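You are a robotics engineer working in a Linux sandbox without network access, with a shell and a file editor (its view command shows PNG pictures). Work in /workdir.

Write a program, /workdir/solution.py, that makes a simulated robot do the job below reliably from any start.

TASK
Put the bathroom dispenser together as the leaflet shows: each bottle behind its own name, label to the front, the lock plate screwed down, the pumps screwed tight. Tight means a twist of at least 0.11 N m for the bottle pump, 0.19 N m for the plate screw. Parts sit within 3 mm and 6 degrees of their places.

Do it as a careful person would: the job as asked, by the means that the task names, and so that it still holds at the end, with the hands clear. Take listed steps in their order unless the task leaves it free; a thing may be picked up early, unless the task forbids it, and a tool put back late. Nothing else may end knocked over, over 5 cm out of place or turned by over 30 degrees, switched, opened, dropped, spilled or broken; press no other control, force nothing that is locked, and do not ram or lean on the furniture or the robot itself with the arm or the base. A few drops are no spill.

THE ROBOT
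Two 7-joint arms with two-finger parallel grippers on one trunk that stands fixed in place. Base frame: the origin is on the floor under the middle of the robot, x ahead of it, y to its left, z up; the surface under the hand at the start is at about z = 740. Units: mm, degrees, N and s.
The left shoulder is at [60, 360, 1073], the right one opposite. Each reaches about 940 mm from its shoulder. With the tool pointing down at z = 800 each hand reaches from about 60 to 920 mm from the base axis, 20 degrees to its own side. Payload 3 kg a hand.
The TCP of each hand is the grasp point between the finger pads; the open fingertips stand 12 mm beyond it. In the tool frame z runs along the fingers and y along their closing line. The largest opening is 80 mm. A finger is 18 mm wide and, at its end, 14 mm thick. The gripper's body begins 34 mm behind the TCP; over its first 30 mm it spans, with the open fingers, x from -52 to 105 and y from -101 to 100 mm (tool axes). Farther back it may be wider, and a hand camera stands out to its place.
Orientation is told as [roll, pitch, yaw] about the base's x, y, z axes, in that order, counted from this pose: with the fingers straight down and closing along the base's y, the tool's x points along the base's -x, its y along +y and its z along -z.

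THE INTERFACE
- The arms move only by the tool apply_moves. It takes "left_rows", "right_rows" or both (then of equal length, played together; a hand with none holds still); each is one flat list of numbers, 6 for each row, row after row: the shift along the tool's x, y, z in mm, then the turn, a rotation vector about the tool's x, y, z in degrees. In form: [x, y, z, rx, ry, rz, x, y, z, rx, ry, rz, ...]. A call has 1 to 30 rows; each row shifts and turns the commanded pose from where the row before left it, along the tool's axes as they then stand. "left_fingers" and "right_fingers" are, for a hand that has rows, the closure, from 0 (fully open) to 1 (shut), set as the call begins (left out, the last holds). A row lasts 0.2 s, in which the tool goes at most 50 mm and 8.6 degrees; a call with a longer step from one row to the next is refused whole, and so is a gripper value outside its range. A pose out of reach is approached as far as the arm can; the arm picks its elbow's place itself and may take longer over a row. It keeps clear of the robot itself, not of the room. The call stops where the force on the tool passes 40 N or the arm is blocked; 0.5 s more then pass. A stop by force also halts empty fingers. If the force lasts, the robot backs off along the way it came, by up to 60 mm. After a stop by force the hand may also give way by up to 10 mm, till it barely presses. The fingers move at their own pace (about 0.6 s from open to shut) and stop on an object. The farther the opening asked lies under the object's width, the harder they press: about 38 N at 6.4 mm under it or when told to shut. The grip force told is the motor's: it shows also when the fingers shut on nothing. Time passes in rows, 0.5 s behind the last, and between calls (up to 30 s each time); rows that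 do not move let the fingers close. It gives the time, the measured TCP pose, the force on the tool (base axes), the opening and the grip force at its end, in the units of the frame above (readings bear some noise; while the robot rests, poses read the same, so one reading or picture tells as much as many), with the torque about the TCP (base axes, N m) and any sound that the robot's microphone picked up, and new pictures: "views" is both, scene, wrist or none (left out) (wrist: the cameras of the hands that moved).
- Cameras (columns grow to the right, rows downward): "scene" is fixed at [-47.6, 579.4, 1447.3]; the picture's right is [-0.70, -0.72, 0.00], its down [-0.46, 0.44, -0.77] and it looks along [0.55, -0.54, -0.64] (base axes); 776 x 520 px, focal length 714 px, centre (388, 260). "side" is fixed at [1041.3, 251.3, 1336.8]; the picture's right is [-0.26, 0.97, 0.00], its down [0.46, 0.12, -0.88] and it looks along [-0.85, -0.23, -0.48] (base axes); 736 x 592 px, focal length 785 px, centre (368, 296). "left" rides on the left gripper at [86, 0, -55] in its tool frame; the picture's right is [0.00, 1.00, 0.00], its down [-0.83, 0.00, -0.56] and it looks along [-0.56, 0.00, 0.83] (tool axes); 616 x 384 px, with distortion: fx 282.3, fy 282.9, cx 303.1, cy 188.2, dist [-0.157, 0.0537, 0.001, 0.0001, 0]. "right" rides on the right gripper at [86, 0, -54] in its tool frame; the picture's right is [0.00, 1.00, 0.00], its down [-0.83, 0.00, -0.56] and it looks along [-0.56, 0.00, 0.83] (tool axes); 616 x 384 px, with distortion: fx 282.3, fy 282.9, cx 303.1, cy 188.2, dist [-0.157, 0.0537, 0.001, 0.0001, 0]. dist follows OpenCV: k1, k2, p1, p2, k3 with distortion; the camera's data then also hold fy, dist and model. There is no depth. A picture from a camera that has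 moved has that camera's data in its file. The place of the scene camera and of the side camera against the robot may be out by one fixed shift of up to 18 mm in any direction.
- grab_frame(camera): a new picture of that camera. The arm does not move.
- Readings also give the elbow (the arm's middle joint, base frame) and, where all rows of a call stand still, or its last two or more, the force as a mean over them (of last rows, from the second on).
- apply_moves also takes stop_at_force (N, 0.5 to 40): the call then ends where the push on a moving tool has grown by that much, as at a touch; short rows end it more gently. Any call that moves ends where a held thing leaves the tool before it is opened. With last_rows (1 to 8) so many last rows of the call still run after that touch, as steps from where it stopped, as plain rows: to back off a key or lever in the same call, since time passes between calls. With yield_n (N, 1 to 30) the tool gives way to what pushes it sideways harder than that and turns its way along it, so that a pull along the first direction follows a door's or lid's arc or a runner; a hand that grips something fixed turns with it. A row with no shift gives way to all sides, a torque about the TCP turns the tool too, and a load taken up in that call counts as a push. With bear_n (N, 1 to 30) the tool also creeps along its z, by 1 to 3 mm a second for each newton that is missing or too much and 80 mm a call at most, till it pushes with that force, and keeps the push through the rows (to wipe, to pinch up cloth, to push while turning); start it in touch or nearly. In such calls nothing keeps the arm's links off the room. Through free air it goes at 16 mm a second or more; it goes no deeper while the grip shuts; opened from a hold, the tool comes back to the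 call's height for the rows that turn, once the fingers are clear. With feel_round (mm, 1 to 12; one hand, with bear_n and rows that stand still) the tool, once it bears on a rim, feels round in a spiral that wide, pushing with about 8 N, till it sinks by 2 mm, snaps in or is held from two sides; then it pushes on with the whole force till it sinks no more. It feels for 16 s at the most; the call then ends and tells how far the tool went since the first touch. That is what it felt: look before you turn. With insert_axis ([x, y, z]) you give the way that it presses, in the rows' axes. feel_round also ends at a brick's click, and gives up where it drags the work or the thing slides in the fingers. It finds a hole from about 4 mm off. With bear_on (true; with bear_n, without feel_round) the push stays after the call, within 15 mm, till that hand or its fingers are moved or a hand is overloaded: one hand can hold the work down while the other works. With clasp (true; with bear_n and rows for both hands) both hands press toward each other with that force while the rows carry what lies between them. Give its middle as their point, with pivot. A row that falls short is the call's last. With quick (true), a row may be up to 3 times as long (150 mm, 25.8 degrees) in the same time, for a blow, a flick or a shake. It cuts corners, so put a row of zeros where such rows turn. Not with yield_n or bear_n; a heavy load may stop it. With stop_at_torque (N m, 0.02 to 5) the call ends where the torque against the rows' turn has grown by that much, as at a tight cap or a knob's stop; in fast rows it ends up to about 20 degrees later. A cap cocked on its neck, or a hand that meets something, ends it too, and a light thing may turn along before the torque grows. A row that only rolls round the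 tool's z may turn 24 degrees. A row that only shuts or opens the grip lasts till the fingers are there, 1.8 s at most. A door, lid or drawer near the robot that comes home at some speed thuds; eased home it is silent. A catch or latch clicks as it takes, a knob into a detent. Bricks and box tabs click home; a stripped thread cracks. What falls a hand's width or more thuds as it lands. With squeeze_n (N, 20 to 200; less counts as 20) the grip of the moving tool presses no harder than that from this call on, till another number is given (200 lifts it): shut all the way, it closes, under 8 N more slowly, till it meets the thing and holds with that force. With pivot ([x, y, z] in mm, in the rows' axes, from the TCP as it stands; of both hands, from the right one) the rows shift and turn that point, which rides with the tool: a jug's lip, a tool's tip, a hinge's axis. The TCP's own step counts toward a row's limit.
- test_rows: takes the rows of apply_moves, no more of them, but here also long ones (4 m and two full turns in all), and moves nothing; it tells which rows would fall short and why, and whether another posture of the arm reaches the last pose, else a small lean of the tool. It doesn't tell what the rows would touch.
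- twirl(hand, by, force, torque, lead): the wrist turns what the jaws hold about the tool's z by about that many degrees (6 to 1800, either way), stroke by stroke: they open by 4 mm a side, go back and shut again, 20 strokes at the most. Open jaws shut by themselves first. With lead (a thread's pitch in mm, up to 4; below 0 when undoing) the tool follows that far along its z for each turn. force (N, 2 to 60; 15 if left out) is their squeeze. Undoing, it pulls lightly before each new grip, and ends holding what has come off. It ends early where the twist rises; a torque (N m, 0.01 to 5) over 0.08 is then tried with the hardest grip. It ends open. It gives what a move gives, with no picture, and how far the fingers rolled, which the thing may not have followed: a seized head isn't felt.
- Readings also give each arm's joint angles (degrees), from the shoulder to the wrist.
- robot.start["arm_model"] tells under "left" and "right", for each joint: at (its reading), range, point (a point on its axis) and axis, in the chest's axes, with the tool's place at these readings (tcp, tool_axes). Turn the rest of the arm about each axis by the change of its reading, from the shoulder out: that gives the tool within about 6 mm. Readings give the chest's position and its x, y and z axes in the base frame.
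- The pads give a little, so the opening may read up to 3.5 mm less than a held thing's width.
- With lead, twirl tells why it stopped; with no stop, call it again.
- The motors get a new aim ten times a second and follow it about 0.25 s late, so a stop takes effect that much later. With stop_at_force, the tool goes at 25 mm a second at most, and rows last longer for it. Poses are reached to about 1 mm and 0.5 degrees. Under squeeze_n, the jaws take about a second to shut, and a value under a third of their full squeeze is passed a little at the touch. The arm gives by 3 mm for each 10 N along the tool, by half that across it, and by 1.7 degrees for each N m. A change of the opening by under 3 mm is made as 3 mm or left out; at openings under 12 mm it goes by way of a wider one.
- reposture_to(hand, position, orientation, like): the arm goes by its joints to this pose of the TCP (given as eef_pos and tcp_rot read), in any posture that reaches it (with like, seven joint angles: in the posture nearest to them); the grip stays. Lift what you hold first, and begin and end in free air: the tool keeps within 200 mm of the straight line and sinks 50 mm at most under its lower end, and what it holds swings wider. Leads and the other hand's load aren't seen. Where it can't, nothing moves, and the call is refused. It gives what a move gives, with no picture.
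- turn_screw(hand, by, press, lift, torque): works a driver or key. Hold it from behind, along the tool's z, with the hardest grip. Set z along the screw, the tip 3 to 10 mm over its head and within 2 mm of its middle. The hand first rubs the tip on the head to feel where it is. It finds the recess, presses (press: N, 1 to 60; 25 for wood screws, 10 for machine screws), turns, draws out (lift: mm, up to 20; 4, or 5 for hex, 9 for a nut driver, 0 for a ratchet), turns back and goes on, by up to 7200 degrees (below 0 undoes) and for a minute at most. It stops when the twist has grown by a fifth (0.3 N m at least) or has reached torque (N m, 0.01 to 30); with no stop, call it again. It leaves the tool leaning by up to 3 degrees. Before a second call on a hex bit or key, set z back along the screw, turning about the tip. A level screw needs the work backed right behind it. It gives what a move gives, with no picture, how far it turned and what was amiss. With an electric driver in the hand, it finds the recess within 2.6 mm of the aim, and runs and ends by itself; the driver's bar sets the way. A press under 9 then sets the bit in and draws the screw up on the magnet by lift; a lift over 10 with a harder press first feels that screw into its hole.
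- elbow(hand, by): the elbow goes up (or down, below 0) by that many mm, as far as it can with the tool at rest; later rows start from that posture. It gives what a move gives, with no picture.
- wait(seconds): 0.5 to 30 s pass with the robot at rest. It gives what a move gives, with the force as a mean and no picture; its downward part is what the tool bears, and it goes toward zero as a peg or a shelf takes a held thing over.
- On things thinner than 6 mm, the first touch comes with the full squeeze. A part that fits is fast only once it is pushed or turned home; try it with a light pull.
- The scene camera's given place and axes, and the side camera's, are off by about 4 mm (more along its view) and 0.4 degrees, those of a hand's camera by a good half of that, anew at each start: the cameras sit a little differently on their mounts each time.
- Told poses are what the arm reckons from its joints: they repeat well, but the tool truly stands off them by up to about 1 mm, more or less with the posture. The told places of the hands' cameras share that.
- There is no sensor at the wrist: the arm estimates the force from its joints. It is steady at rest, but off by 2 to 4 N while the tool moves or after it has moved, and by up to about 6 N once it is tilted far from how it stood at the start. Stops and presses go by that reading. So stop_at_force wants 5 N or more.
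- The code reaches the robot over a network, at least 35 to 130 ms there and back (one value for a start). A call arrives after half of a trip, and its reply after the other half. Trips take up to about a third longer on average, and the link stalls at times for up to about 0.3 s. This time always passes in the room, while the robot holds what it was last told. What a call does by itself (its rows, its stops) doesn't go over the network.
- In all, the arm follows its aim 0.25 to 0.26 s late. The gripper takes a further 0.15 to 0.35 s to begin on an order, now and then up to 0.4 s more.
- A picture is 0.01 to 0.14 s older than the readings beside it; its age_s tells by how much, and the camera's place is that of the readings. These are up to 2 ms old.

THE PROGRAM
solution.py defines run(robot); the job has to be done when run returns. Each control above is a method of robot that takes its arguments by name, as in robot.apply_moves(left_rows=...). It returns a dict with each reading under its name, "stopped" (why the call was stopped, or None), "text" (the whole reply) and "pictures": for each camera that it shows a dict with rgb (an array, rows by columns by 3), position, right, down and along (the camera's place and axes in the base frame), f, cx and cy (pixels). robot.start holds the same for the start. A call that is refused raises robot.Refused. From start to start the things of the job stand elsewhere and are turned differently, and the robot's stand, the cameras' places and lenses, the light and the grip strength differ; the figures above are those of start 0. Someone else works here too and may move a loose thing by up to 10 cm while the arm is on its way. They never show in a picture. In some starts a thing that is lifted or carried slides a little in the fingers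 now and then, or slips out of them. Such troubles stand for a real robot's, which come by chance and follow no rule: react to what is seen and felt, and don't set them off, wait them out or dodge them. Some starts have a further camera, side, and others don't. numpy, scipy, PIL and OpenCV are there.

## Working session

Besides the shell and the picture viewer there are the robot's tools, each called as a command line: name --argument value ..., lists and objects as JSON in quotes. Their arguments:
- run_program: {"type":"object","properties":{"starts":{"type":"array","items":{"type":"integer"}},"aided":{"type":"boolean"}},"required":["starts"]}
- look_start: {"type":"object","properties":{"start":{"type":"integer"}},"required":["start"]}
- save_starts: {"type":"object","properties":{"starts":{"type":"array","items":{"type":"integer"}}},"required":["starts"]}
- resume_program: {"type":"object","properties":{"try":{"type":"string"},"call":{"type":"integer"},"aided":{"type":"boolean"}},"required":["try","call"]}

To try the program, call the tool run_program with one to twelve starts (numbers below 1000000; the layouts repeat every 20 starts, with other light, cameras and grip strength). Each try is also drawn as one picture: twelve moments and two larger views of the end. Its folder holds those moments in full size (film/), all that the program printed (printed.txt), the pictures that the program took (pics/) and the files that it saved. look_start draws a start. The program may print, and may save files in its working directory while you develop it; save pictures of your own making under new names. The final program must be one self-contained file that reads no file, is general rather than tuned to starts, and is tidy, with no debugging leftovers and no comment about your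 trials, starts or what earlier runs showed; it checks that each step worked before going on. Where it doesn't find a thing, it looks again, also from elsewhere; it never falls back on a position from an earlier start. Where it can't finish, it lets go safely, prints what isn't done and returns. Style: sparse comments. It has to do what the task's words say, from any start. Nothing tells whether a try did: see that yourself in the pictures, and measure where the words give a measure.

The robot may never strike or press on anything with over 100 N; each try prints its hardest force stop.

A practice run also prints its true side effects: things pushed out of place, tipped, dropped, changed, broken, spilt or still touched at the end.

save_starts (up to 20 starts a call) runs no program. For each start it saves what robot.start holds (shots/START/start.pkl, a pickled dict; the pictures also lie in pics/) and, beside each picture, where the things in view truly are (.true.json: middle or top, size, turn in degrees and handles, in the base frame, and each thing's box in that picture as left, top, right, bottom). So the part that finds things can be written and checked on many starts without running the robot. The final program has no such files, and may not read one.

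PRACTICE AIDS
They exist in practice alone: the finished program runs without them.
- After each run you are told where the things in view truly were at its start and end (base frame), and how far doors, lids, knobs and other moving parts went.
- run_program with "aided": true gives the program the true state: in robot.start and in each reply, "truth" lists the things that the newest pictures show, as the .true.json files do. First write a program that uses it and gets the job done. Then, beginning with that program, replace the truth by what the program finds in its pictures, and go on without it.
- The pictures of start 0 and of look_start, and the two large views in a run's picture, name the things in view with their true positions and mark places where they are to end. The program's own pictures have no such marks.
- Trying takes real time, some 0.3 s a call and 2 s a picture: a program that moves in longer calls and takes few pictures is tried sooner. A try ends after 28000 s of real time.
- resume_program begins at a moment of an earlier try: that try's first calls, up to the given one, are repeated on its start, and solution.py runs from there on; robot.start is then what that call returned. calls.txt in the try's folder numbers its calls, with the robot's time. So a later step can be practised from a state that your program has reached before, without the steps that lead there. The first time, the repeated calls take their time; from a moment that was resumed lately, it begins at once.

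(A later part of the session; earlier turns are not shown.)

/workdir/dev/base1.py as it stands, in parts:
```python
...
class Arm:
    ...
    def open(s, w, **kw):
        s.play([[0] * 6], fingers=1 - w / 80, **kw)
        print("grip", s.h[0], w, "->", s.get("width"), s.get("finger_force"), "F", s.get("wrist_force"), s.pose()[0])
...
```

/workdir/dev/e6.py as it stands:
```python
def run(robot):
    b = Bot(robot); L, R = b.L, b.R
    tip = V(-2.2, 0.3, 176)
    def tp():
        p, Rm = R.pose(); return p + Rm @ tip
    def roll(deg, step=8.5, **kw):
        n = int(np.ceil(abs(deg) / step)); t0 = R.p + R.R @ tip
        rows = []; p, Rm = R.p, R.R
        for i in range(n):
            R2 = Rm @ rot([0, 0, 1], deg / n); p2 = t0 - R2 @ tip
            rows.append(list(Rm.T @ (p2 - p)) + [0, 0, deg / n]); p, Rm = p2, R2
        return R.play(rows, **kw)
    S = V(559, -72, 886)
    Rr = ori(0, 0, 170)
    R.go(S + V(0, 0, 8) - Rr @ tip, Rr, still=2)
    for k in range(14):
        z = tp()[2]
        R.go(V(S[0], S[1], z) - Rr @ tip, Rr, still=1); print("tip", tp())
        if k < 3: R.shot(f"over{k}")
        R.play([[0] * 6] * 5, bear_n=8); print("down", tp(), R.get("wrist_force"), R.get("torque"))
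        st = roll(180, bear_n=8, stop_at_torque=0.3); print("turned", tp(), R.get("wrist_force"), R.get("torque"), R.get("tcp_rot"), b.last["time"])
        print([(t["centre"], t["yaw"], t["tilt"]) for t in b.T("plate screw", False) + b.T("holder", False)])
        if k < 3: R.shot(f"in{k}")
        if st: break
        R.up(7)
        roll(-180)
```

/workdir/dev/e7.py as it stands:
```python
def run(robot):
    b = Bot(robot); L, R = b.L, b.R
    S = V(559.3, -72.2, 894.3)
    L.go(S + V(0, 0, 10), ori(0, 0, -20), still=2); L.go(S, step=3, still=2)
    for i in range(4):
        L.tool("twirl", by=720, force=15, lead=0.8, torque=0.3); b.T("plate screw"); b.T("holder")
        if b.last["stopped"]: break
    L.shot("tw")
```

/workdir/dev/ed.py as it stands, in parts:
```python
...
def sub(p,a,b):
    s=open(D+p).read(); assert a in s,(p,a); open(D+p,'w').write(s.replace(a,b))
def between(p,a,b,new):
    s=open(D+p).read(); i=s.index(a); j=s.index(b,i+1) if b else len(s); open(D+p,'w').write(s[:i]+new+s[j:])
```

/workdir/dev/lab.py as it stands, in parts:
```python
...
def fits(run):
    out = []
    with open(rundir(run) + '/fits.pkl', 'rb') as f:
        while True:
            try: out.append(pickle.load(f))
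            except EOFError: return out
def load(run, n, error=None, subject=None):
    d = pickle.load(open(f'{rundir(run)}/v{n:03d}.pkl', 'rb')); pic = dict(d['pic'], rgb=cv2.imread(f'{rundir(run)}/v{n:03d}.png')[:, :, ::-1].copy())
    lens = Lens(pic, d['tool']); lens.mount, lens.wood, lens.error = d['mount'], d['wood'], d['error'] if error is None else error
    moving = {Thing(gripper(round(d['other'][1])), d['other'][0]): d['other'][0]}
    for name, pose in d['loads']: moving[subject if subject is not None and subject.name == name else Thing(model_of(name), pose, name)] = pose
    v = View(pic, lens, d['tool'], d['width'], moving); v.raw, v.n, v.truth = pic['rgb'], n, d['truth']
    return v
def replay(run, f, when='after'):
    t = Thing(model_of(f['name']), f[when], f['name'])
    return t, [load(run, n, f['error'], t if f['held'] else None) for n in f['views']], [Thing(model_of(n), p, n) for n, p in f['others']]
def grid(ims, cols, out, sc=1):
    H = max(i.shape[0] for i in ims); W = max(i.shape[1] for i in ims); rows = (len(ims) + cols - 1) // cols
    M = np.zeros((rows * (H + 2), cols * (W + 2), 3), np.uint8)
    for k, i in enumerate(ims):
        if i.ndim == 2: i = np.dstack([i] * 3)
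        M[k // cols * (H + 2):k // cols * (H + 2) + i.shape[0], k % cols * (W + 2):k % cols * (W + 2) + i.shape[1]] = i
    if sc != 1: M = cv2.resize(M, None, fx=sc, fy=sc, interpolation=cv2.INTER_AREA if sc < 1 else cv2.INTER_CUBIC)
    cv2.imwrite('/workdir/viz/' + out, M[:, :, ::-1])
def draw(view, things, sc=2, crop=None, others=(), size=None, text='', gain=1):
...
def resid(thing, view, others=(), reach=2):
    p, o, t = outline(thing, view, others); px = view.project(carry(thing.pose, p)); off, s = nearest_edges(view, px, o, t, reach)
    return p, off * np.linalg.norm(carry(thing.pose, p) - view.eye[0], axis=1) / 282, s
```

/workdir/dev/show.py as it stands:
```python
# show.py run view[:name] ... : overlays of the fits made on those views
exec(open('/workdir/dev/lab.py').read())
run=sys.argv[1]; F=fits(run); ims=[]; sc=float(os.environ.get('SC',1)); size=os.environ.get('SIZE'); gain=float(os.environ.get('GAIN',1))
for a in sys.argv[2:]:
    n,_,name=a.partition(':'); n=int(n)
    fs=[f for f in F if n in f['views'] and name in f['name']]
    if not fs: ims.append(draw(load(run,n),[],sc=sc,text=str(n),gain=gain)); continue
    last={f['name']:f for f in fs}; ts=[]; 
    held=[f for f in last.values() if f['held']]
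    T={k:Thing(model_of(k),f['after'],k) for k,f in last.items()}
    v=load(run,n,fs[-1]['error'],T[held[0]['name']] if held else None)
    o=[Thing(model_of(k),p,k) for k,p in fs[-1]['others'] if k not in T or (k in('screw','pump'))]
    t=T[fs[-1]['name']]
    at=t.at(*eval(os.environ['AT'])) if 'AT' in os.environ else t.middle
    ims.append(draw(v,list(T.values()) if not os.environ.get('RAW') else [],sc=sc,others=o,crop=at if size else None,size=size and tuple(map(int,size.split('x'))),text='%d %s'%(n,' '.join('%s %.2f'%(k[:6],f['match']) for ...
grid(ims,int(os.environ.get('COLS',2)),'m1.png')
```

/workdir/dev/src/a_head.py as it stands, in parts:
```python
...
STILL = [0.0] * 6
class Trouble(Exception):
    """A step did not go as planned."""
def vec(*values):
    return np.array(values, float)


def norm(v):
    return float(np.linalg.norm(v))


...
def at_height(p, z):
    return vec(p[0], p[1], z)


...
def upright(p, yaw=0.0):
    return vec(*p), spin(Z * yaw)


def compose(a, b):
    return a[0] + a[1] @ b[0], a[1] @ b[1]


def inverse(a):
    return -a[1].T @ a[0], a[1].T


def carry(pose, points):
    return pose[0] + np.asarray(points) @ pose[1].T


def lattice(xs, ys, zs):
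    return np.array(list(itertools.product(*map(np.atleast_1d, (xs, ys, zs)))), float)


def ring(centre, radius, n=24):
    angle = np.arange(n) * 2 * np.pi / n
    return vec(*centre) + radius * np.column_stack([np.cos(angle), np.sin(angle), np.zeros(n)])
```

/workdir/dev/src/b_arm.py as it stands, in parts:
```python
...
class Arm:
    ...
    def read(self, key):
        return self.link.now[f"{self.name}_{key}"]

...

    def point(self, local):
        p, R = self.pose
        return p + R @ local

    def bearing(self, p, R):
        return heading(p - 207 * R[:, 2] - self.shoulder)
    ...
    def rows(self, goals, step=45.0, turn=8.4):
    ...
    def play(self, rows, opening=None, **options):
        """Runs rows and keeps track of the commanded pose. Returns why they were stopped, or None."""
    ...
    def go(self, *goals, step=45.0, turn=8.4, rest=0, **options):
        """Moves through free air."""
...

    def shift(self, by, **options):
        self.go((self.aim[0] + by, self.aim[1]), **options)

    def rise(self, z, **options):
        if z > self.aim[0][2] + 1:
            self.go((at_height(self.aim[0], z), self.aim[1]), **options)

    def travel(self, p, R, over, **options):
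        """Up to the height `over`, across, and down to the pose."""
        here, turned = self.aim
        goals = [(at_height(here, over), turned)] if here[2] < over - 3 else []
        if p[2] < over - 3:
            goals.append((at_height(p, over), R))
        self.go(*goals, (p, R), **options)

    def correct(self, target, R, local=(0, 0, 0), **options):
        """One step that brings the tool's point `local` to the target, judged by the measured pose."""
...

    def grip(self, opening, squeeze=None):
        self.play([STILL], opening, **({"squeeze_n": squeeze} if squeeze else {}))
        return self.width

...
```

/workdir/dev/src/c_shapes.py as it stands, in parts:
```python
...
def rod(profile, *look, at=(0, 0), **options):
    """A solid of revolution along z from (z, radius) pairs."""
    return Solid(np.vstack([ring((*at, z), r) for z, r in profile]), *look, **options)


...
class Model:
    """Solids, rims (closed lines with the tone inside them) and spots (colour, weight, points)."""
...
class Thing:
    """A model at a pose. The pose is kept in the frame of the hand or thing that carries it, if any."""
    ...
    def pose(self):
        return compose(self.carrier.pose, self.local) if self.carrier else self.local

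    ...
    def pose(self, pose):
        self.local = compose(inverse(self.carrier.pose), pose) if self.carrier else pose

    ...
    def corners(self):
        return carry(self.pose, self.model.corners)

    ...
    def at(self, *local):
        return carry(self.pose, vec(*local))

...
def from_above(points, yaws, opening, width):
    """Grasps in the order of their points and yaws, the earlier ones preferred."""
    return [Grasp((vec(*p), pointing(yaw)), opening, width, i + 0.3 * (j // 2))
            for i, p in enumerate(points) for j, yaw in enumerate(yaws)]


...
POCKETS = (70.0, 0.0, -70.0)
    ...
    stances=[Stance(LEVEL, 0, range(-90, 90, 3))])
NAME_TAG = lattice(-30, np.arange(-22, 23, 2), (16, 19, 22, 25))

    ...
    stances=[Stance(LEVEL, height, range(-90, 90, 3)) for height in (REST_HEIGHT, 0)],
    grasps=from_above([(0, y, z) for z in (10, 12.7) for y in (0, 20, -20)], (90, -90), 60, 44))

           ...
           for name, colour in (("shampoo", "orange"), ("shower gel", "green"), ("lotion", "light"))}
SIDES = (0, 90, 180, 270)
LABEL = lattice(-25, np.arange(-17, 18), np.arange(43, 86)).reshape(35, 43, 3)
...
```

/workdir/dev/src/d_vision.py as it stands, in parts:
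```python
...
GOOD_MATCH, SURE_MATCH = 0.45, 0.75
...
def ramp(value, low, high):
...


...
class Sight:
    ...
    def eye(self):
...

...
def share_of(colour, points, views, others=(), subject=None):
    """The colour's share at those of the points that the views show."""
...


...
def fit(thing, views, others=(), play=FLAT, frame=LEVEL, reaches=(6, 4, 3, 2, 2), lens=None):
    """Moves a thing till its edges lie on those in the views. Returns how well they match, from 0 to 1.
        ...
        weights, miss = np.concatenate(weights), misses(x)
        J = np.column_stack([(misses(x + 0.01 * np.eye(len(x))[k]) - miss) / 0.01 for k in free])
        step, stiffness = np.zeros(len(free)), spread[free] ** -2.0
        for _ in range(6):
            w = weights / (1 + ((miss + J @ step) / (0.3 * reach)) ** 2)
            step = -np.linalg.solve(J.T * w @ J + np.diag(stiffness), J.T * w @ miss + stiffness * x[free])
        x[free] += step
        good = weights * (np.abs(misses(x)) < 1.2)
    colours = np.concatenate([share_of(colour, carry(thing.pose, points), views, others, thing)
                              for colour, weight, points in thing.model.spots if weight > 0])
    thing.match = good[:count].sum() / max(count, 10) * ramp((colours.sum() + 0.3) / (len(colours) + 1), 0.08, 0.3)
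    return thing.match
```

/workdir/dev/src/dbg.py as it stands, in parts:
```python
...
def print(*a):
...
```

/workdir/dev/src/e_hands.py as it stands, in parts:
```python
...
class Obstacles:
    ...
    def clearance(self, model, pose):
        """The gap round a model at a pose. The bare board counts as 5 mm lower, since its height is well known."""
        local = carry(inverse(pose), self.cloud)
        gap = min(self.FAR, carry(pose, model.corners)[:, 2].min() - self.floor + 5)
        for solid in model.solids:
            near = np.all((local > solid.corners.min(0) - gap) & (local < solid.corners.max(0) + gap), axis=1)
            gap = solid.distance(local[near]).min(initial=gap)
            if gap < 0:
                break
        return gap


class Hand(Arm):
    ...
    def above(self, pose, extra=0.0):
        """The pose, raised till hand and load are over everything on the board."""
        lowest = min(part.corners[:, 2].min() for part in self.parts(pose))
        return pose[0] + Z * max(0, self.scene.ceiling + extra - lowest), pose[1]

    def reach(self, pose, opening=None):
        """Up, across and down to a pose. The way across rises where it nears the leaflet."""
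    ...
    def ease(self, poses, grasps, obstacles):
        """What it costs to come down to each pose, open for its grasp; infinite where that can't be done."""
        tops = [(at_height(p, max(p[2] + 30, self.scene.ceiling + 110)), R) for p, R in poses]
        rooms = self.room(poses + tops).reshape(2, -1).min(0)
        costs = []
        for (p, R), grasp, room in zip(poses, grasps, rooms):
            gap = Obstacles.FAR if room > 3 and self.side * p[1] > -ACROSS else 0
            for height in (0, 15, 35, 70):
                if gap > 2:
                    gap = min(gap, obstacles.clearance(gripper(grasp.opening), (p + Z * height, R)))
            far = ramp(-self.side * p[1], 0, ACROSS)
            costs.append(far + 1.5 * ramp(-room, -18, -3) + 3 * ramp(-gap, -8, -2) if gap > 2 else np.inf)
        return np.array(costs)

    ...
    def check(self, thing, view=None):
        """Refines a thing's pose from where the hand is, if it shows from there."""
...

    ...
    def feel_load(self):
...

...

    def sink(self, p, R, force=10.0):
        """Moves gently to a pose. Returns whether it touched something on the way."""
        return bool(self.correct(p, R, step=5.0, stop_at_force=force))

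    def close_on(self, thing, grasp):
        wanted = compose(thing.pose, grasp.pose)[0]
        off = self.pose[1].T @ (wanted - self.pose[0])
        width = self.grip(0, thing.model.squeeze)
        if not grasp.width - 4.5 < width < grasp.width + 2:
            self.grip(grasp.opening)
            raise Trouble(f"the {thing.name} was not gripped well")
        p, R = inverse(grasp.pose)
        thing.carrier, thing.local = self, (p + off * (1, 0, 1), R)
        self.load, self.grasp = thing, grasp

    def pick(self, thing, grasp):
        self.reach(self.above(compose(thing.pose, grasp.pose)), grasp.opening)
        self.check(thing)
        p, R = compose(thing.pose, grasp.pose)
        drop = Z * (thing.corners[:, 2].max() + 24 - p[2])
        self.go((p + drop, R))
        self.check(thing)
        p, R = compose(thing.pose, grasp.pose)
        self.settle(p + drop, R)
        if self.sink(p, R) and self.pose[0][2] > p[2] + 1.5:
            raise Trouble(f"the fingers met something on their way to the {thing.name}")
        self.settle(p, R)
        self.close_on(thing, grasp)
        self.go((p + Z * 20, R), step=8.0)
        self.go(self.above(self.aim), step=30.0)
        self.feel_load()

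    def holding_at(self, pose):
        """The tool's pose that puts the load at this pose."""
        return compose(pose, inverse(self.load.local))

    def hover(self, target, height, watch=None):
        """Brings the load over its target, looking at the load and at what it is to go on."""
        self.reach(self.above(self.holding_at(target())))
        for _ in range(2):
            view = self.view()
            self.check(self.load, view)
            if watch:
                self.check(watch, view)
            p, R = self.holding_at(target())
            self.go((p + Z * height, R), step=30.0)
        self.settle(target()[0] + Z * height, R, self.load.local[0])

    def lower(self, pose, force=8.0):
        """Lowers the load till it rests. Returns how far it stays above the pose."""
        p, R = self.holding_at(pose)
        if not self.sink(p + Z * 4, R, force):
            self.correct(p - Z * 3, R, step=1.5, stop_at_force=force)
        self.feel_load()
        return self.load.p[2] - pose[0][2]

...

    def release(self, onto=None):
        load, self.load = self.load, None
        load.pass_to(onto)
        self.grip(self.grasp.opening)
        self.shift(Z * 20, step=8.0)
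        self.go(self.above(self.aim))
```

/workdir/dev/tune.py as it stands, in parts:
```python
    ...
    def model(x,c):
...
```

```bash
cd /workdir && cat dev/e15.py; cat runs/022_start25/log.txt | cut -c1-170 | head -70
```

```text
def run(robot):
    link = Link(robot); L, R = Arm(link, "left"), Arm(link, "right")
    L.go((vec(400, 540, 1090), pointing(0)))
    for at, yaw in (((563, 0, 1030), 90), ((463, -100, 1030), 90), ((513, 120, 1060), 180)):
        for gain, dz, stop in ((0, 2.5, 0), (1, 2.5, 0), (0.6, 2.5, 0), (0.6, 1.5, 0), (0.6, 2.5, 8)):
            Rm = pointing(yaw); T = vec(*at)
            R.go((T + (-60, 30, 50), pointing(yaw - 10))); R.go((T + Z * 25, Rm)); R.go((T, Rm), step=30.0)
            out = [(R.pose[0] - T)[:2]]; z = []
            for k in range(8):
                p, A = R.pose; e = T - p
                move = A.T @ vec(gain * e[0], gain * e[1], -dz)
                R.play([[*move, 0, 0, 0]], **({"stop_at_force": stop} if stop else {}))
                out.append((R.pose[0] - T)[:2]); z.append(R.pose[0][2] - T[2])
            log(gain, dz, stop, " ".join("%4.1f,%4.1f " % tuple(o) for o in out), np.round(z[-1], 1), R.read("tcp_rot"))
  13 0 2.5 0 -0.2, 0.8  -0.2, 0.2  -0.1, 0.3  -0.2, 0.3  -0.3, 0.1  -0.3, 0.4  -0.6, 0.2  -0.4, 0.4  -0.1, 0.3  -19.5 [-0.1, -0.1, 89.7]
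  23 1 2.5 0 -0.6,-0.1   0.2, 0.5   0.7,-0.6  -0.9, 0.1   0.3, 0.1   0.1, 0.3  -0.6,-0.2   0.8, 0.3  -0.7,-0.1  -20.0 [0.1, -0.1, 90.0]
  32 0.6 2.5 0 -0.5,-0.0   0.3, 0.2  -0.2, 0.3   0.2, 0.3   0.1, 0.1  -0.1,-0.8   0.0,-0.3  -0.1,-0.3  -0.6, 0.7  -20.1 [0.1, 0.1, 89.8]
  41 0.6 1.5 0  0.2, 0.4  -0.6,-0.0   0.0, 0.2  -0.3, 0.4   0.4,-0.6  -0.2, 0.3   0.2,-0.7  -0.2, 0.2  -0.2, 0.1  -12.3 [0.0, 0.1, 89.8]
  51 0.6 2.5 8 -0.4, 0.3   0.2, 0.3   0.0, 0.4  -0.1,-0.2   0.1,-0.0  -0.2, 0.2   0.0,-0.0   0.5,-0.8   0.0, 0.2  -20.2 [-0.2, 0.0, 90.0]
  60 0 2.5 0 -0.3, 0.4  -0.5, 0.4  -0.4, 0.3  -0.3, 0.4  -0.2, 0.2  -0.4, 0.4  -0.3, 0.3  -0.4, 0.3  -0.2, 0.5  -19.7 [-0.1, 0.0, 89.9]
  70 1 2.5 0  0.1, 0.1   0.2, 0.0  -0.3,-0.2  -0.3,-0.2   0.3, 0.3   0.1, 0.1   0.3, 0.2  -0.7,-0.2   0.3, 0.1  -20.1 [0.1, 0.1, 90.2]
  79 0.6 2.5 0 -0.2,-0.4   0.0, 0.2   0.2, 0.1   0.2, 0.1   0.2, 0.2   0.4, 0.1  -0.7,-0.1   0.3, 0.1   0.2, 0.2  -19.8 [0.0, 0.1, 90.1]
  88 0.6 1.5 0  0.4, 0.6  -0.5,-0.2   0.0, 0.4   0.2,-0.1  -0.2, 0.2   0.3,-0.2   0.3,-0.1   0.5,-0.1  -0.5,-0.2  -12.2 [0.1, 0.0, 90.0]
  97 0.6 2.5 8 -0.5, 0.1   0.1, 0.0   0.3, 0.2   0.2, 0.3   0.2, 0.3  -0.4,-0.1  -0.1,-0.2  -0.6,-0.1   0.5, 0.1  -20.1 [-0.1, 0.2, 89.7]
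 108 0 2.5 0 -0.3, 0.1  -0.4, 0.0   0.4,-0.7  -0.1,-0.1   0.0, 0.0   0.1, 0.0  -0.1, 0.2   0.1, 0.0   0.1,-0.1  -20.2 [0.0, -0.2, -180.0]
 117 1 2.5 0  0.0,-0.2   0.2,-0.1   0.4,-0.2  -0.9,-0.1   0.4, 0.3   0.6, 0.3  -0.8,-0.3   0.4, 0.7  -0.1,-1.1  -20.3 [0.0, 0.0, 179.7]
 127 0.6 2.5 0 -0.4,-0.3   0.0,-0.6   0.0,-0.4   0.2, 0.2   0.1, 0.2   0.1, 0.1   0.1, 0.2   0.0, 0.2   0.3, 0.2  -19.4 [-0.1, 0.2, 179.8]
 136 0.6 1.5 0  0.7,-0.4   0.0, 0.3   0.2, 0.4  -0.2,-0.3  -0.5,-0.2   0.1,-0.1   0.2, 0.0   0.1, 0.0   0.2, 0.1  -11.7 [0.2, -0.1, 179.9]
 145 0.6 2.5 8 -0.4,-0.4  -0.5,-0.5   0.7, 0.2   0.6, 0.2  -0.6,-0.2  -0.4, 0.0  -0.1, 0.3   0.1, 0.0  -0.1, 0.5  -19.6 [0.2, 0.1, 179.9]
```

```bash
cd /workdir && grep -n -A42 "# lay_plate" runs/021_start25/log.txt | cut -c1-190 | head -48
```

```text
193: 238 # lay_plate call 149
194- 246  view 45 right [426.2 -17.  929.4] [-0.1, 0.1, 90.0] q [ -7   7  50 136  -9  40 -41] elb [ 159 -309 1380]
195- 246   fit holder     m0.90 v45 [564.2   1.7 749.8] yaw -0.0 tilt 0.0 d [1.4 0.7 0. ] 0.2  | err   1.2   1.7   1.8 tyaw 0 tilt 0
196- 246 # hover    call 153
197- 249  view 46 right [564.2   2.3 930. ] [-0.1, 0.1, 90.0] q [ -2  28  41 110 -24  51 -39] elb [ 267 -314 1322]
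198- 249   fit lock plate m0.87 v46 [564.2   1.1 921.6] yaw 0.1 tilt 0.3 d [ 0.  -0.9  1.3] 0.2 HELD | err   0.2   0.1   1.1 tyaw 0 tilt 0
199- 251  view 47 right [563.9   2.8 911.4] [0.1, -0.4, 90.0] q [ -2  30  40 110 -25  49 -38] elb [ 275 -313 1315]
200- 251   fit lock plate m0.96 v47 [563.9   1.8 902.8] yaw 0.0 tilt 0.3 d [-0.   0.1 -0.2] 0.1 HELD | err  -0.1  -0.3   1.3 tyaw 0 tilt 0
201- 253    >> stopped in row 4 (right hand): the force on the tool changed by as much as was asked; the commanded pose now lies on the row's lin
202- 253   sink -> True r [564.8   3.2 905.6] [0.1, -0.4, 90.0] F [0.5, -0.1, -1.5] Tz 0.12 w 43.7
203- 253   lower -> 25.2 r [564.8   3.2 905.6] [0.1, -0.4, 90.0] F [0.5, -0.1, -1.5] Tz 0.12 w 43.7
204- 270    >> the right tool went since the first touch: [-0.2, 1.6, -0.4]
205- 271    >> stopped in row 3 (right hand): the force on the tool changed by as much as was asked; the commanded pose now lies on the row's lin
206- 271   sink -> True r [563.3   4.4 904.9] [-0.1, -0.3, 89.2] F [0.2, -0.6, 0.7] Tz 0.04 w 43.7
207- 271   lower -> 24.5 r [563.3   4.4 904.9] [-0.1, -0.3, 89.2] F [0.2, -0.6, 0.7] Tz 0.04 w 43.7
208- 271   feel_in -> 24.5 r [563.3   4.4 904.9] [-0.1, -0.3, 89.2] F [0.2, -0.6, 0.7] Tz 0.04 w 43.7
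209- 271 PRINT Trying again: the lock plate stays 24 mm above its place.
210: 273 # lay_plate call 163
211- 275  view 48 right [427.  -16.6 929.9] [-0.2, 0.2, 90.2] q [ -7   7  50 136  -9  40 -41] elb [ 159 -308 1380]
212- 275   fit holder     m0.47 v48 [565.7   1.6 749.8] yaw -0.4 tilt 0.0 d [ 1.5 -0.1  0. ] 0.4  | err   2.7   1.6   1.8 tyaw 0 tilt 0
213- 275 # hover    call 165
214- 277  view 49 right [566.1   2.7 930.1] [-0.2, -0.1, 89.7] q [ -1  28  40 110 -23  50 -39] elb [ 264 -310 1323]
215- 277   fit lock plate m0.88 v49 [566.1   1.6 922.2] yaw -0.2 tilt 0.5 d [-0.  -0.   0.6] 0.4 HELD | err   0.1  -0.4   0.7 tyaw 0 tilt 0
216- 279  view 50 right [565.8   3.1 912.4] [0.0, -0.6, 89.7] q [  0  30  39 110 -24  48 -39] elb [ 272 -309 1316]
217- 279   fit lock plate m0.97 v50 [565.8   2.  904.4] yaw -0.3 tilt 0.1 d [ 0.  -0.  -0.1] 0.0 HELD | err   0.8   0.0   0.9 tyaw 0 tilt 0
218- 283    >> stopped in row 3 (right hand): the force on the tool changed by as much as was asked; the commanded pose now lies on the row's lin
219- 283   sink -> True r [565.9   3.2 905.1] [0.0, -0.6, 89.7] F [0.1, -1.1, -0.2] Tz 0.29 w 43.7
220- 283   lower -> 25.3 r [565.9   3.2 905.1] [0.0, -0.6, 89.7] F [0.1, -1.1, -0.2] Tz 0.29 w 43.7
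221- 300    >> the right tool went since the first touch: [-0.7, -0.4, -7.5]
222- 300    >> stopped in row 2 (right hand): it sank and bears again, or is held from two sides; the commanded pose is now the measured one
223- 302    >> stopped in row 2 (right hand): the force on the tool changed by as much as was asked; the commanded pose now lies on the row's lin
224- 302   sink -> True r [565.5   2.8 897.6] [-0.3, -1.7, 89.6] F [-0.7, -1.0, -0.8] Tz -0.06 w 43.7
225- 302   lower -> 17.7 r [565.5   2.8 897.6] [-0.3, -1.7, 89.6] F [-0.7, -1.0, -0.8] Tz -0.06 w 43.7
226- 302   feel_in -> 17.7 r [565.5   2.8 897.6] [-0.3, -1.7, 89.6] F [-0.7, -1.0, -0.8] Tz -0.06 w 43.7
227- 302 PRINT Trying again: the lock plate stays 18 mm above its place.
228: 304 # lay_plate call 178
229- 306  view 51 right [420.1 -22.9 943. ] [-0.3, 0.1, 89.9] q [ -6   2  49 138  -3  41 -44] elb [ 134 -305 1386]
230- 306   fit holder     m0.71 v51 [565.5   1.7 749.8] yaw -0.3 tilt 0.0 d [-0.2  0.   0. ] 0.1  | err   2.5   1.7   1.8 tyaw 0 tilt 0
231- 306 # hover    call 180
232- 309  view 52 right [566.8   2.  929.6] [0.0, -0.6, 89.6] q [  0  28  39 110 -22  50 -40] elb [ 264 -309 1323]
233- 309   fit lock plate m0.86 v52 [566.8   1.1 922.5] yaw -0.5 tilt 5.3 d [0.  0.2 0.9] 5.2 HELD | err  -0.2  -0.1   1.0 tyaw -1 tilt 6
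234- 310  view 53 right [565.6   2.7 910.5] [-0.3, 4.7, 90.0] q [  4  30  36 108 -26  53 -36] elb [ 272 -297 1313]
235- 310   fit lock plate m0.93 v53 [565.6   0.8 903.6] yaw 0.1 tilt 0.4 d [-0.  -0.4  0.1] 0.2 HELD | err   0.6  -0.2   1.1 tyaw 0 tilt 1
236- 316    >> stopped in row 5 (right hand): the force on the tool changed by as much as was asked; the commanded pose now lies on the row's lin
237- 316   sink -> True r [566.    2.7 896.3] [-0.1, 4.7, 89.6] F [-0.8, -1.0, -0.5] Tz 0.09 w 43.7
238- 316   lower -> 17.6 r [566.    2.7 896.3] [-0.1, 4.7, 89.6] F [-0.8, -1.0, -0.5] Tz 0.09 w 43.7
239- 322    >> the right tool went since the first touch: [-1.8, -1.0, -10.7]
240- 322    >> stopped in row 2 (right hand): it sank and bears again, or is held from two sides; the commanded pose is now the measured one
```

```bash
cd /workdir && RAW=1 SC=1 python3 dev/show.py 021_start25 47 44
```

```text
(no output)
```

View /workdir/viz/m1.png

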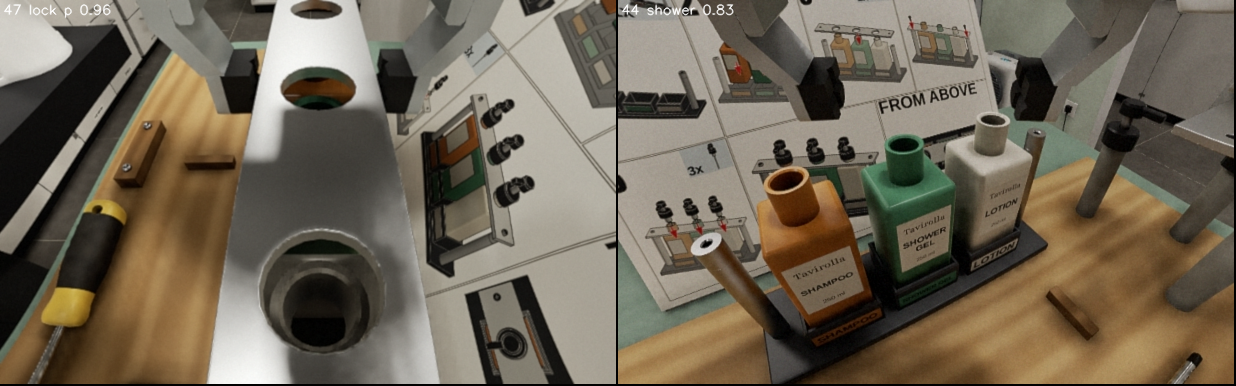

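```bash
cd /workdir && cat > dev/t8.py <<'E'
exec(open('/workdir/dev/lab.py').read())
MOUTH = Model([rod([(-2, 12.3), (0, 12.3)], outlined=False)], rims=[(ring((0, 0, 0), 8.9), -1)], spots=[("grey",0.0001,np.zeros((1,3))+1000)])
ims=[]
for st in (21,25,26,29):
    run='021_start%d'%st; F=fits(run)
    fs=[f for f in F if f['held'] and 'plate' in f['name']]
    fs=[f for f in fs if f['after'][0][2]<908][:1]
    for f in fs:
        t,views,others=replay(run,f); v=views[0]; v.moving.clear()
        b=min([o for o in others if 'bottle' in o.name],key=lambda o:norm((o.p-v.eye[0])[:2]))
        m=Thing(MOUTH,upright(b.at(0,0,134)))
        p0=m.p; r=fit(m,[v],(),vec(5,5,0,0,0,0))
        hole=min([t.at(0,y,0) for y in POCKETS],key=lambda h:norm(h-v.eye[0]))
        print(st,v.n,'match %.2f'%r,'moved',m.p-p0,'hole-neck',hole-m.p, resid(m,v)[2].mean())
        ims.append(draw(v,[m],sc=2,crop=m.p,size=(300,300),gain=2.2,text=str(st)))
grid(ims,4,'m1.png')
E
python3 dev/t8.py
```

```text
21 47 match 0.84 moved [ 0.12 -0.83  0.  ] hole-neck [-0.05  0.87  7.52] 0.2226621
25 47 match 0.84 moved [-0.58 -1.75  0.  ] hole-neck [0.28 1.82 6.61] 0.2838413
26 45 match 0.90 moved [-0.64  0.72  0.  ] hole-neck [0.03 0.1  7.05] 0.35392874
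29 44 match 0.85 moved [-0.47 -0.99  0.  ] hole-neck [0.33 1.39 7.06] 0.2994624
```

View /workdir/viz/m1.png

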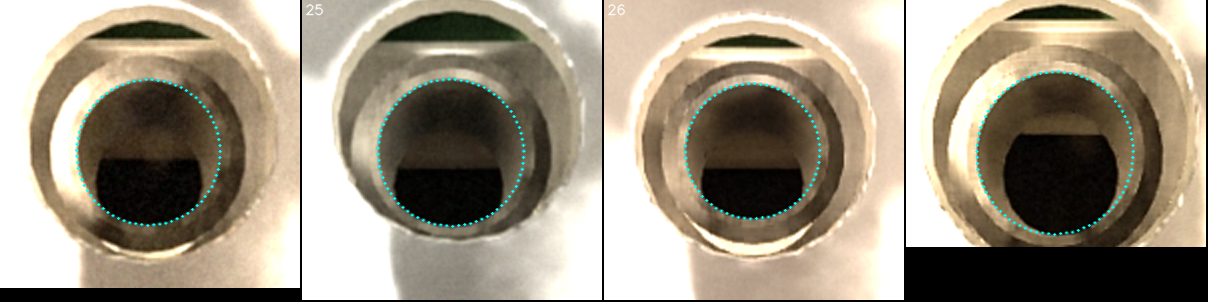

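```bash
cd /workdir && grep -l "turn_screw" dev/*.py; grep -n -B6 -A10 "turn_screw" dev/e7.py dev/e8.py dev/e6.py 2>/dev/null | cut -c1-200 | head -60; grep -l -i "turned\b" runs/0*/printed.txt | head; for f in $(grep -l turn_screw runs/*/calls.txt); do echo $f; grep -n turn_screw $f | cut -c1-200 | head -5; done
```

```text
runs/007_start6/printed.txt
runs/009_start6/printed.txt
runs/011_start6/printed.txt
runs/012_start6/printed.txt
runs/007_start6/calls.txt
123:123 252.7 s turn_screw
129:129 319.5 s turn_screw
runs/009_start6/calls.txt
122:122 240.9 s turn_screw
123:123 295.0 s turn_screw
129:129 338.8 s turn_screw
```

```bash
cd /workdir && grep -n -i -B1 -A3 "turned\b" runs/007_start6/printed.txt runs/009_start6/printed.txt | cut -d: -f2- | cut -c1-330 | head -40; sed -n 118,131p runs/009_start6/calls.txt | cut -c1-120; echo; grep -n -i "turned\b\|static\|down" runs/012_start6/printed.txt | cut -c1-200 | head -24
```

```text
runs/007_start6/printed.txt-2-go r [ 556.7  -70.7 1067. ] [ 0.  0. 60.] err [ 0.4  0.2 -0.2] [ 0.  -0.1 -0.1] F [-1.0, 0.9, -2.5] w 29.4 q [  7   5  24 113  -2  62 -28] t 189.7
3:   >> turned: 0.0
 the bit has found no recess
runs/007_start6/printed.txt-5-turn_screw r [ 567.8  -77.1 1053.2] [3.2, -0.5, 115.7] F [0.2, 0.4, -0.9] T [0.03, -0.04, 0.15] w 29.0 q [  6   9  24 110  -3  65 -84] t 252.7
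6:{'stopped': 'the bit has found no recess', 'time': 252.7, 'stops so far': '1, the hardest at 40 N', 'turned': 0.0, 'pictures': {}}
runs/007_start6/printed.txt-7-   truth plate screw [550.0, 170.0, 878.0] -84.0 0 [870.0, 886.0]
runs/007_start6/printed.txt-8-   truth plate screw [558.0, -74.0, 878.0] -82.0 0 [870.0, 886.0]
runs/007_start6/printed.txt-9-   truth cross screwdriver [563.0, -80.0, 980.0] -148.0 85 [877.0, 1083.0]
--
runs/007_start6/printed.txt-13-go r [ 560.7  173.3 1067. ] [ 0.  0. 60.] err [ 2.7  1.8 -1. ] [-0.3  0.1 -0.4] F [-0.4, 1.5, -2.3] w 29.0 q [ 33  38  21  66 -13  78  -7] t 256.9
14:   >> turned: 0.0
 the bit has found no recess
runs/007_start6/printed.txt-16-turn_screw r [ 562.2  170.2 1053.3] [0.8, -0.7, 98.8] F [0.5, 0.8, -0.9] T [0.09, 0.18, -0.03] w 29.0 q [ 30  38  25  70 -14  76 -46] t 319.5
17:{'stopped': 'the bit has found no recess', 'time': 319.5, 'stops so far': '1, the hardest at 40 N', 'turned': 0.0, 'pictures': {}}
runs/007_start6/printed.txt-18-   truth plate screw [550.0, 170.0, 878.0] -84.0 0 [870.0, 886.0]
runs/007_start6/printed.txt-19-   truth plate screw [558.0, -74.0, 878.0] -83.0 0 [870.0, 886.0]
runs/007_start6/printed.txt-20-   truth cross screwdriver [559.0, 169.0, 980.0] -160.0 87 [877.0, 1083.0]
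--
runs/009_start6/printed.txt-4-go r [ 558.2  -74.1 1067. ] [ 0.  0. 60.] err [-0.6 -0.   0.3] [0. 0. 0.] F [-1.3, 1.4, -2.3] w 29.0 q [  6   5  24 113  -2  62 -28] t 187.0
5:   >> turned: 466.0
runs/009_start6/printed.txt-6-turn_screw r [ 544.7  -63.2 1058.8] [-0.2, 0.4, -44.2] F [0.4, 0.9, -2.6] T [0.07, 0.1, -0.02] w 29.0 q [ 17   4  15 115  -1  61  76] t 240.9
runs/009_start6/printed.txt-7-   truth plate screw [563.0, 172.0, 878.0] -87.0 0 [870.0, 886.0]
runs/009_start6/printed.txt-8-   truth plate screw [559.0, -72.0, 878.0] -102.0 0 [870.0, 886.0]
--
runs/009_start6/printed.txt-10-   truth dispenser holder [561.0, 50.0, 811.0] -91.0 0 [750.0, 872.0]
11:   >> turned: 913.0
 it turns freely and follows no thread
runs/009_start6/printed.txt-13-turn_screw r [ 541.4  -59.2 1059.3] [-0.2, 0.5, -24.5] F [0.4, 0.6, -2.8] T [-0.01, 0.09, -0.19] w 29.0 q [ 20   4  12 115  -1  61  57] t 295.0
runs/009_start6/printed.txt-14-   truth plate screw [563.0, 172.0, 878.0] -87.0 0 [870.0, 886.0]
--
runs/009_start6/printed.txt-22-go r [ 562.2  169.9 1067. ] [ 0.  0. 60.] err [-0.3 -0.1  0.5] [-0.1  0.1  0. ] F [0.0, 1.6, -2.7] w 29.0 q [ 31  37  23  68 -14  78  -7] t 299.9
23:   >> turned: 443.0
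 it turns freely and follows no thread
runs/009_start6/printed.txt-25-turn_screw r [ 554.7  172.2 1058.6] [-0.4, 0.9, -33.2] F [-0.6, 0.9, -3.9] T [0.0, -0.13, 0.05] w 29.0 q [44 35  4 70 -2 76 81] t 338.8
runs/009_start6/printed.txt-26-   truth plate screw [563.0, 172.0, 878.0] -92.0 0 [870.0, 886.0]
118 184.9 s grab_frame
119 185.9 s apply_moves
120 187.0 s apply_moves
121 187.1 s grab_frame
122 240.9 s turn_screw
123 295.0 s turn_screw
124 295.0 s grab_frame
125 296.0 s apply_moves
126 298.7 s apply_moves
127 299.9 s apply_moves
128 299.9 s grab_frame
129 338.8 s turn_screw
130 338.8 s grab_frame
131 339.8 s apply_moves

5:down [559.2 -71.  885.3] [-1.1, 0.9, 7.1] [-0.05, 0.12, 0.03]
6:0 turned [557.7 -72.6 883.9] [-1.1, 1.2, 6.9] [-0.29, 0.39, -0.01] [-0.4, -0.1, -49.9] 196.9
11:down [558.8 -71.2 884.8] [-1.5, 1.2, 8.9] [-0.17, 0.16, 0.03]
12:1 turned [558.  -73.1 884.6] [-1.7, -0.7, 6.4] [-0.33, 0.2, -0.12] [-0.6, 0.0, -49.8] 206.3
17:down [558.5 -71.4 884.5] [-1.5, 1.2, 8.6] [-0.07, 0.26, -0.03]
18:2 turned [558.1 -73.1 883.9] [-1.2, -0.5, 6.0] [-0.27, 0.34, -0.06] [-0.4, -0.3, -49.9] 216.2
22:down [558.1 -71.5 884.2] [-1.9, 0.0, 9.2] [-0.1, 0.37, 0.1]
23:3 turned [558.1 -72.9 883.5] [-1.1, 0.0, 7.0] [-0.23, 0.33, 0.06] [-0.5, -0.2, -50.0] 224.8
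28:down [558.5 -71.7 882.3] [-1.3, 0.3, 9.0] [-0.12, 0.3, 0.0]
29:4 turned [558.3 -72.9 881.7] [-0.9, -0.4, 7.8] [-0.33, 0.29, -0.02] [-0.5, -0.2, -49.9] 234.5
37:down [558.3 -71.4 882.8] [-1.9, 0.4, 8.2] [0.06, 0.41, 0.08]
38:5 turned [559.1 -72.9 881.3] [-0.8, 0.2, 6.2] [-0.27, 0.22, -0.03] [-0.1, -0.1, -49.7] 245.9
46:down [557.7 -72.3 882.5] [-1.3, 0.5, 5.9] [0.06, 0.32, 0.13]
47:6 turned [559.  -73.4 881.2] [-1.7, -1.2, 6.3] [-0.18, 0.26, 0.02] [-0.4, -0.2, -49.8] 260.5
52:down [559.8 -71.8 883.9] [-1.3, 0.6, 8.3] [0.0, 0.17, 0.06]
53:7 turned [559.5 -74.1 881.4] [-2.5, -0.2, 7.2] [-0.4, 0.22, -0.05] [-0.1, -0.2, -50.1] 272.9
61:down [559.6 -72.  883.3] [-0.5, 1.0, 5.9] [-0.13, 0.05, 0.09]
62:8 turned [559.5 -73.8 881.1] [-0.9, -2.0, 7.3] [-0.15, 0.1, 0.11] [-0.4, -0.3, -49.8] 287.8
68:down [557.2 -72.1 881. ] [-1.4, 1.2, 8.2] [-0.07, 0.34, 0.17]
69:9 turned [559.1 -72.9 879.4] [-0.5, 1.0, 5.7] [-0.05, 0.27, 0.09] [-0.3, 0.1, -50.0] 301.1
77:down [558.3 -71.6 880.3] [-2.0, -0.2, 8.0] [-0.27, 0.18, 0.17]
78:10 turned [559.2 -73.  878.9] [-1.4, -0.3, 5.0] [-0.12, 0.09, 0.02] [-0.3, 0.0, -50.0] 315.7
85:down [558.2 -71.9 879.9] [-0.7, -1.2, 8.7] [-0.05, 0.49, 0.09]
86:11 turned [559.3 -73.3 878.5] [-0.9, -0.1, 8.0] [-0.16, 0.22, 0.09] [-0.4, -0.2, -49.7] 329.6
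```

```bash
cd /workdir && cat dev/ed.py && cp -r dev/src dev/src_v2 && python3 - <<'E'
exec(open('/workdir/dev/ed.py').read())
between('b_arm.py','    def shift(self, by','    def grip(self','''    def shift(self, by, **options):
        self.go((self.aim[0] + by, self.aim[1]), **options)

    def settle(self, pose, local=(0, 0, 0), tolerance=0.45):
        """Repeats the move to a pose till this point of the tool is where it should be."""
        for _ in range(4):
            self.go(pose, step=10.0)
            error = carry(pose, local) - carry(self.pose, local)
            if norm(error[:2]) < tolerance and abs(error[2]) < 2 * tolerance:
                break

    def sink(self, pose, force=10.0, step=5.0):
        """Moves gently to a pose. Returns whether it touched something on the way."""
        return bool(self.play(self.rows([pose], step, 2.0), stop_at_force=force))

''')
sub('b_arm.py','''    def point(self, local):
        p, R = self.pose
        return p + R @ local

''','')
sub('a_head.py','''def lattice(''','''def raised(pose, height):
    return pose[0] + Z * height, pose[1]


def lattice(''')
sub('e_hands.py','''        """The gap round a model at a pose. The bare board counts as 5 mm lower, since its height is well known."""''','''        """The gap round a model at a pose."""''')
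sub('e_hands.py',' - self.floor + 5)',' - self.floor)')
sub('e_hands.py','for height in (0, 15, 35, 70):','for height in (4, 15, 35, 70):')
sub('e_hands.py','return pose[0] + Z * max(0, self.scene.ceiling + extra - lowest), pose[1]','return raised(pose, max(0, self.scene.ceiling + extra - lowest))')
between('e_hands.py','    def sink(self, p, R','    def close_on(','')
between('e_hands.py','    def pick(self, thing','    def release(','''    def pick(self, thing, grasp):
        def grip():
            return compose(thing.pose, grasp.pose)

        drop = thing.corners[:, 2].max() + 24 - grip()[0][2]
        self.reach(self.above(grip()), grasp.opening)
        self.check(thing)
        self.go(raised(grip(), drop))
        self.check(thing)
        self.settle(raised(grip(), drop))
        if self.sink(grip()) and self.pose[0][2] > grip()[0][2] + 1.5:
            raise Trouble(f"the fingers met something on their way to the {thing.name}")
        self.close_on(thing, grasp)
        self.shift(Z * 20, step=8.0)
        self.go(self.above(self.aim), step=30.0)
        self.feel_load()

    def holding_at(self, pose):
        """The tool's pose that puts the load at this pose."""
        return compose(pose, inverse(self.load.local))

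    def hover(self, target, height, watch=None):
        """Brings the load over its target, looking at the load and at what it is to go on."""
        self.reach(self.above(self.holding_at(target())))
        for _ in range(2):
            view = self.view()
            self.check(self.load, view)
            if watch:
                self.check(watch, view)
            self.settle(raised(self.holding_at(target()), height), self.load.local[0])
        return view

    def lower(self, pose, force=8.0):
        """Lowers the load till it rests. Returns how far it stays above the pose."""
        tool = self.holding_at(pose)
        if not self.sink(raised(tool, 4), force):
            self.sink(raised(tool, -3), force, 1.5)
        self.feel_load()
        return self.load.p[2] - pose[0][2]

    def lower_in(self, pose, slack=2.0):
        """Lowers the load into its place, feeling round for the opening where it stands on a rim."""
        gap, before = self.lower(pose), np.inf
        while slack < gap < before - 2:
            self.play([STILL] * 2, bear_n=6, feel_round=3, insert_axis=(self.aim[1].T @ -Z).tolist())
            before, gap = gap, self.lower((at_height(self.load.p, pose[0][2]), self.load.R))
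        if gap > slack:
            raise Trouble(f"the {self.load.name} stays {gap:.0f} mm above its place")

''')
sub('c_shapes.py','grasps=from_above([(0, y, z) for z in (10, 12.7) for y in (0, 20, -20)], (90, -90), 60, 44))','grasps=from_above([(0, 0, 10), (0, 0, 12.7)], (90, -90), 60, 44))')
sub('c_shapes.py','''NAME_TAG =''','''POST_TOP = Model([rod([(-2, 8), (0, 8)], outlined=False)], rims=[(ring((0, 0, 0), 8.2), 1), (ring((0, 0, 0), 2.7, 12), -1)])
NAME_TAG =''')
sub('c_shapes.py','''SIDES = (0''','''MOUTH = Model([rod([(-2, 12.3), (0, 12.3)], outlined=False)], rims=[(ring((0, 0, 0), 8.9), -1)])
SIDES = (0''')
sub('d_vision.py','''    colours = np.concatenate([share_of(colour, carry(thing.pose, points), views, others, thing)
                              for colour, weight, points in thing.model.spots if weight > 0])
    thing.match = good[:count].sum() / max(count, 10) * ramp((colours.sum() + 0.3) / (len(colours) + 1), 0.08, 0.3)
    return thing.match''','''    colours = [share for colour, weight, points in thing.model.spots if weight > 0
               for share in share_of(colour, carry(thing.pose, points), views, others, thing)]
    thing.match = good[:count].sum() / max(count, 10) * ramp((sum(colours) + 0.3) / (len(colours) + 1), 0.08, 0.3)
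    return thing.match


def centre_of(model, guess, view, name):
    """Where the round top of a post or a neck is."""
    top = Thing(model, upright(guess), name)
    if fit(top, [view], (), vec(4, 4, 0, 0, 0, 0)) < GOOD_MATCH:
        raise Trouble(f"the {name} does not show where it should")
    return top.p''')
E
grep -n "def between" -A8 dev/ed.py
```

```text
D='/workdir/dev/src/'
def sub(p,a,b):
    s=open(D+p).read(); assert a in s,(p,a); open(D+p,'w').write(s.replace(a,b))
def between(p,a,b,new):
    s=open(D+p).read(); i=s.index(a); j=s.index(b,i+1) if b else len(s); open(D+p,'w').write(s[:i]+new+s[j:])
4:def between(p,a,b,new):
5-    s=open(D+p).read(); i=s.index(a); j=s.index(b,i+1) if b else len(s); open(D+p,'w').write(s[:i]+new+s[j:])
```

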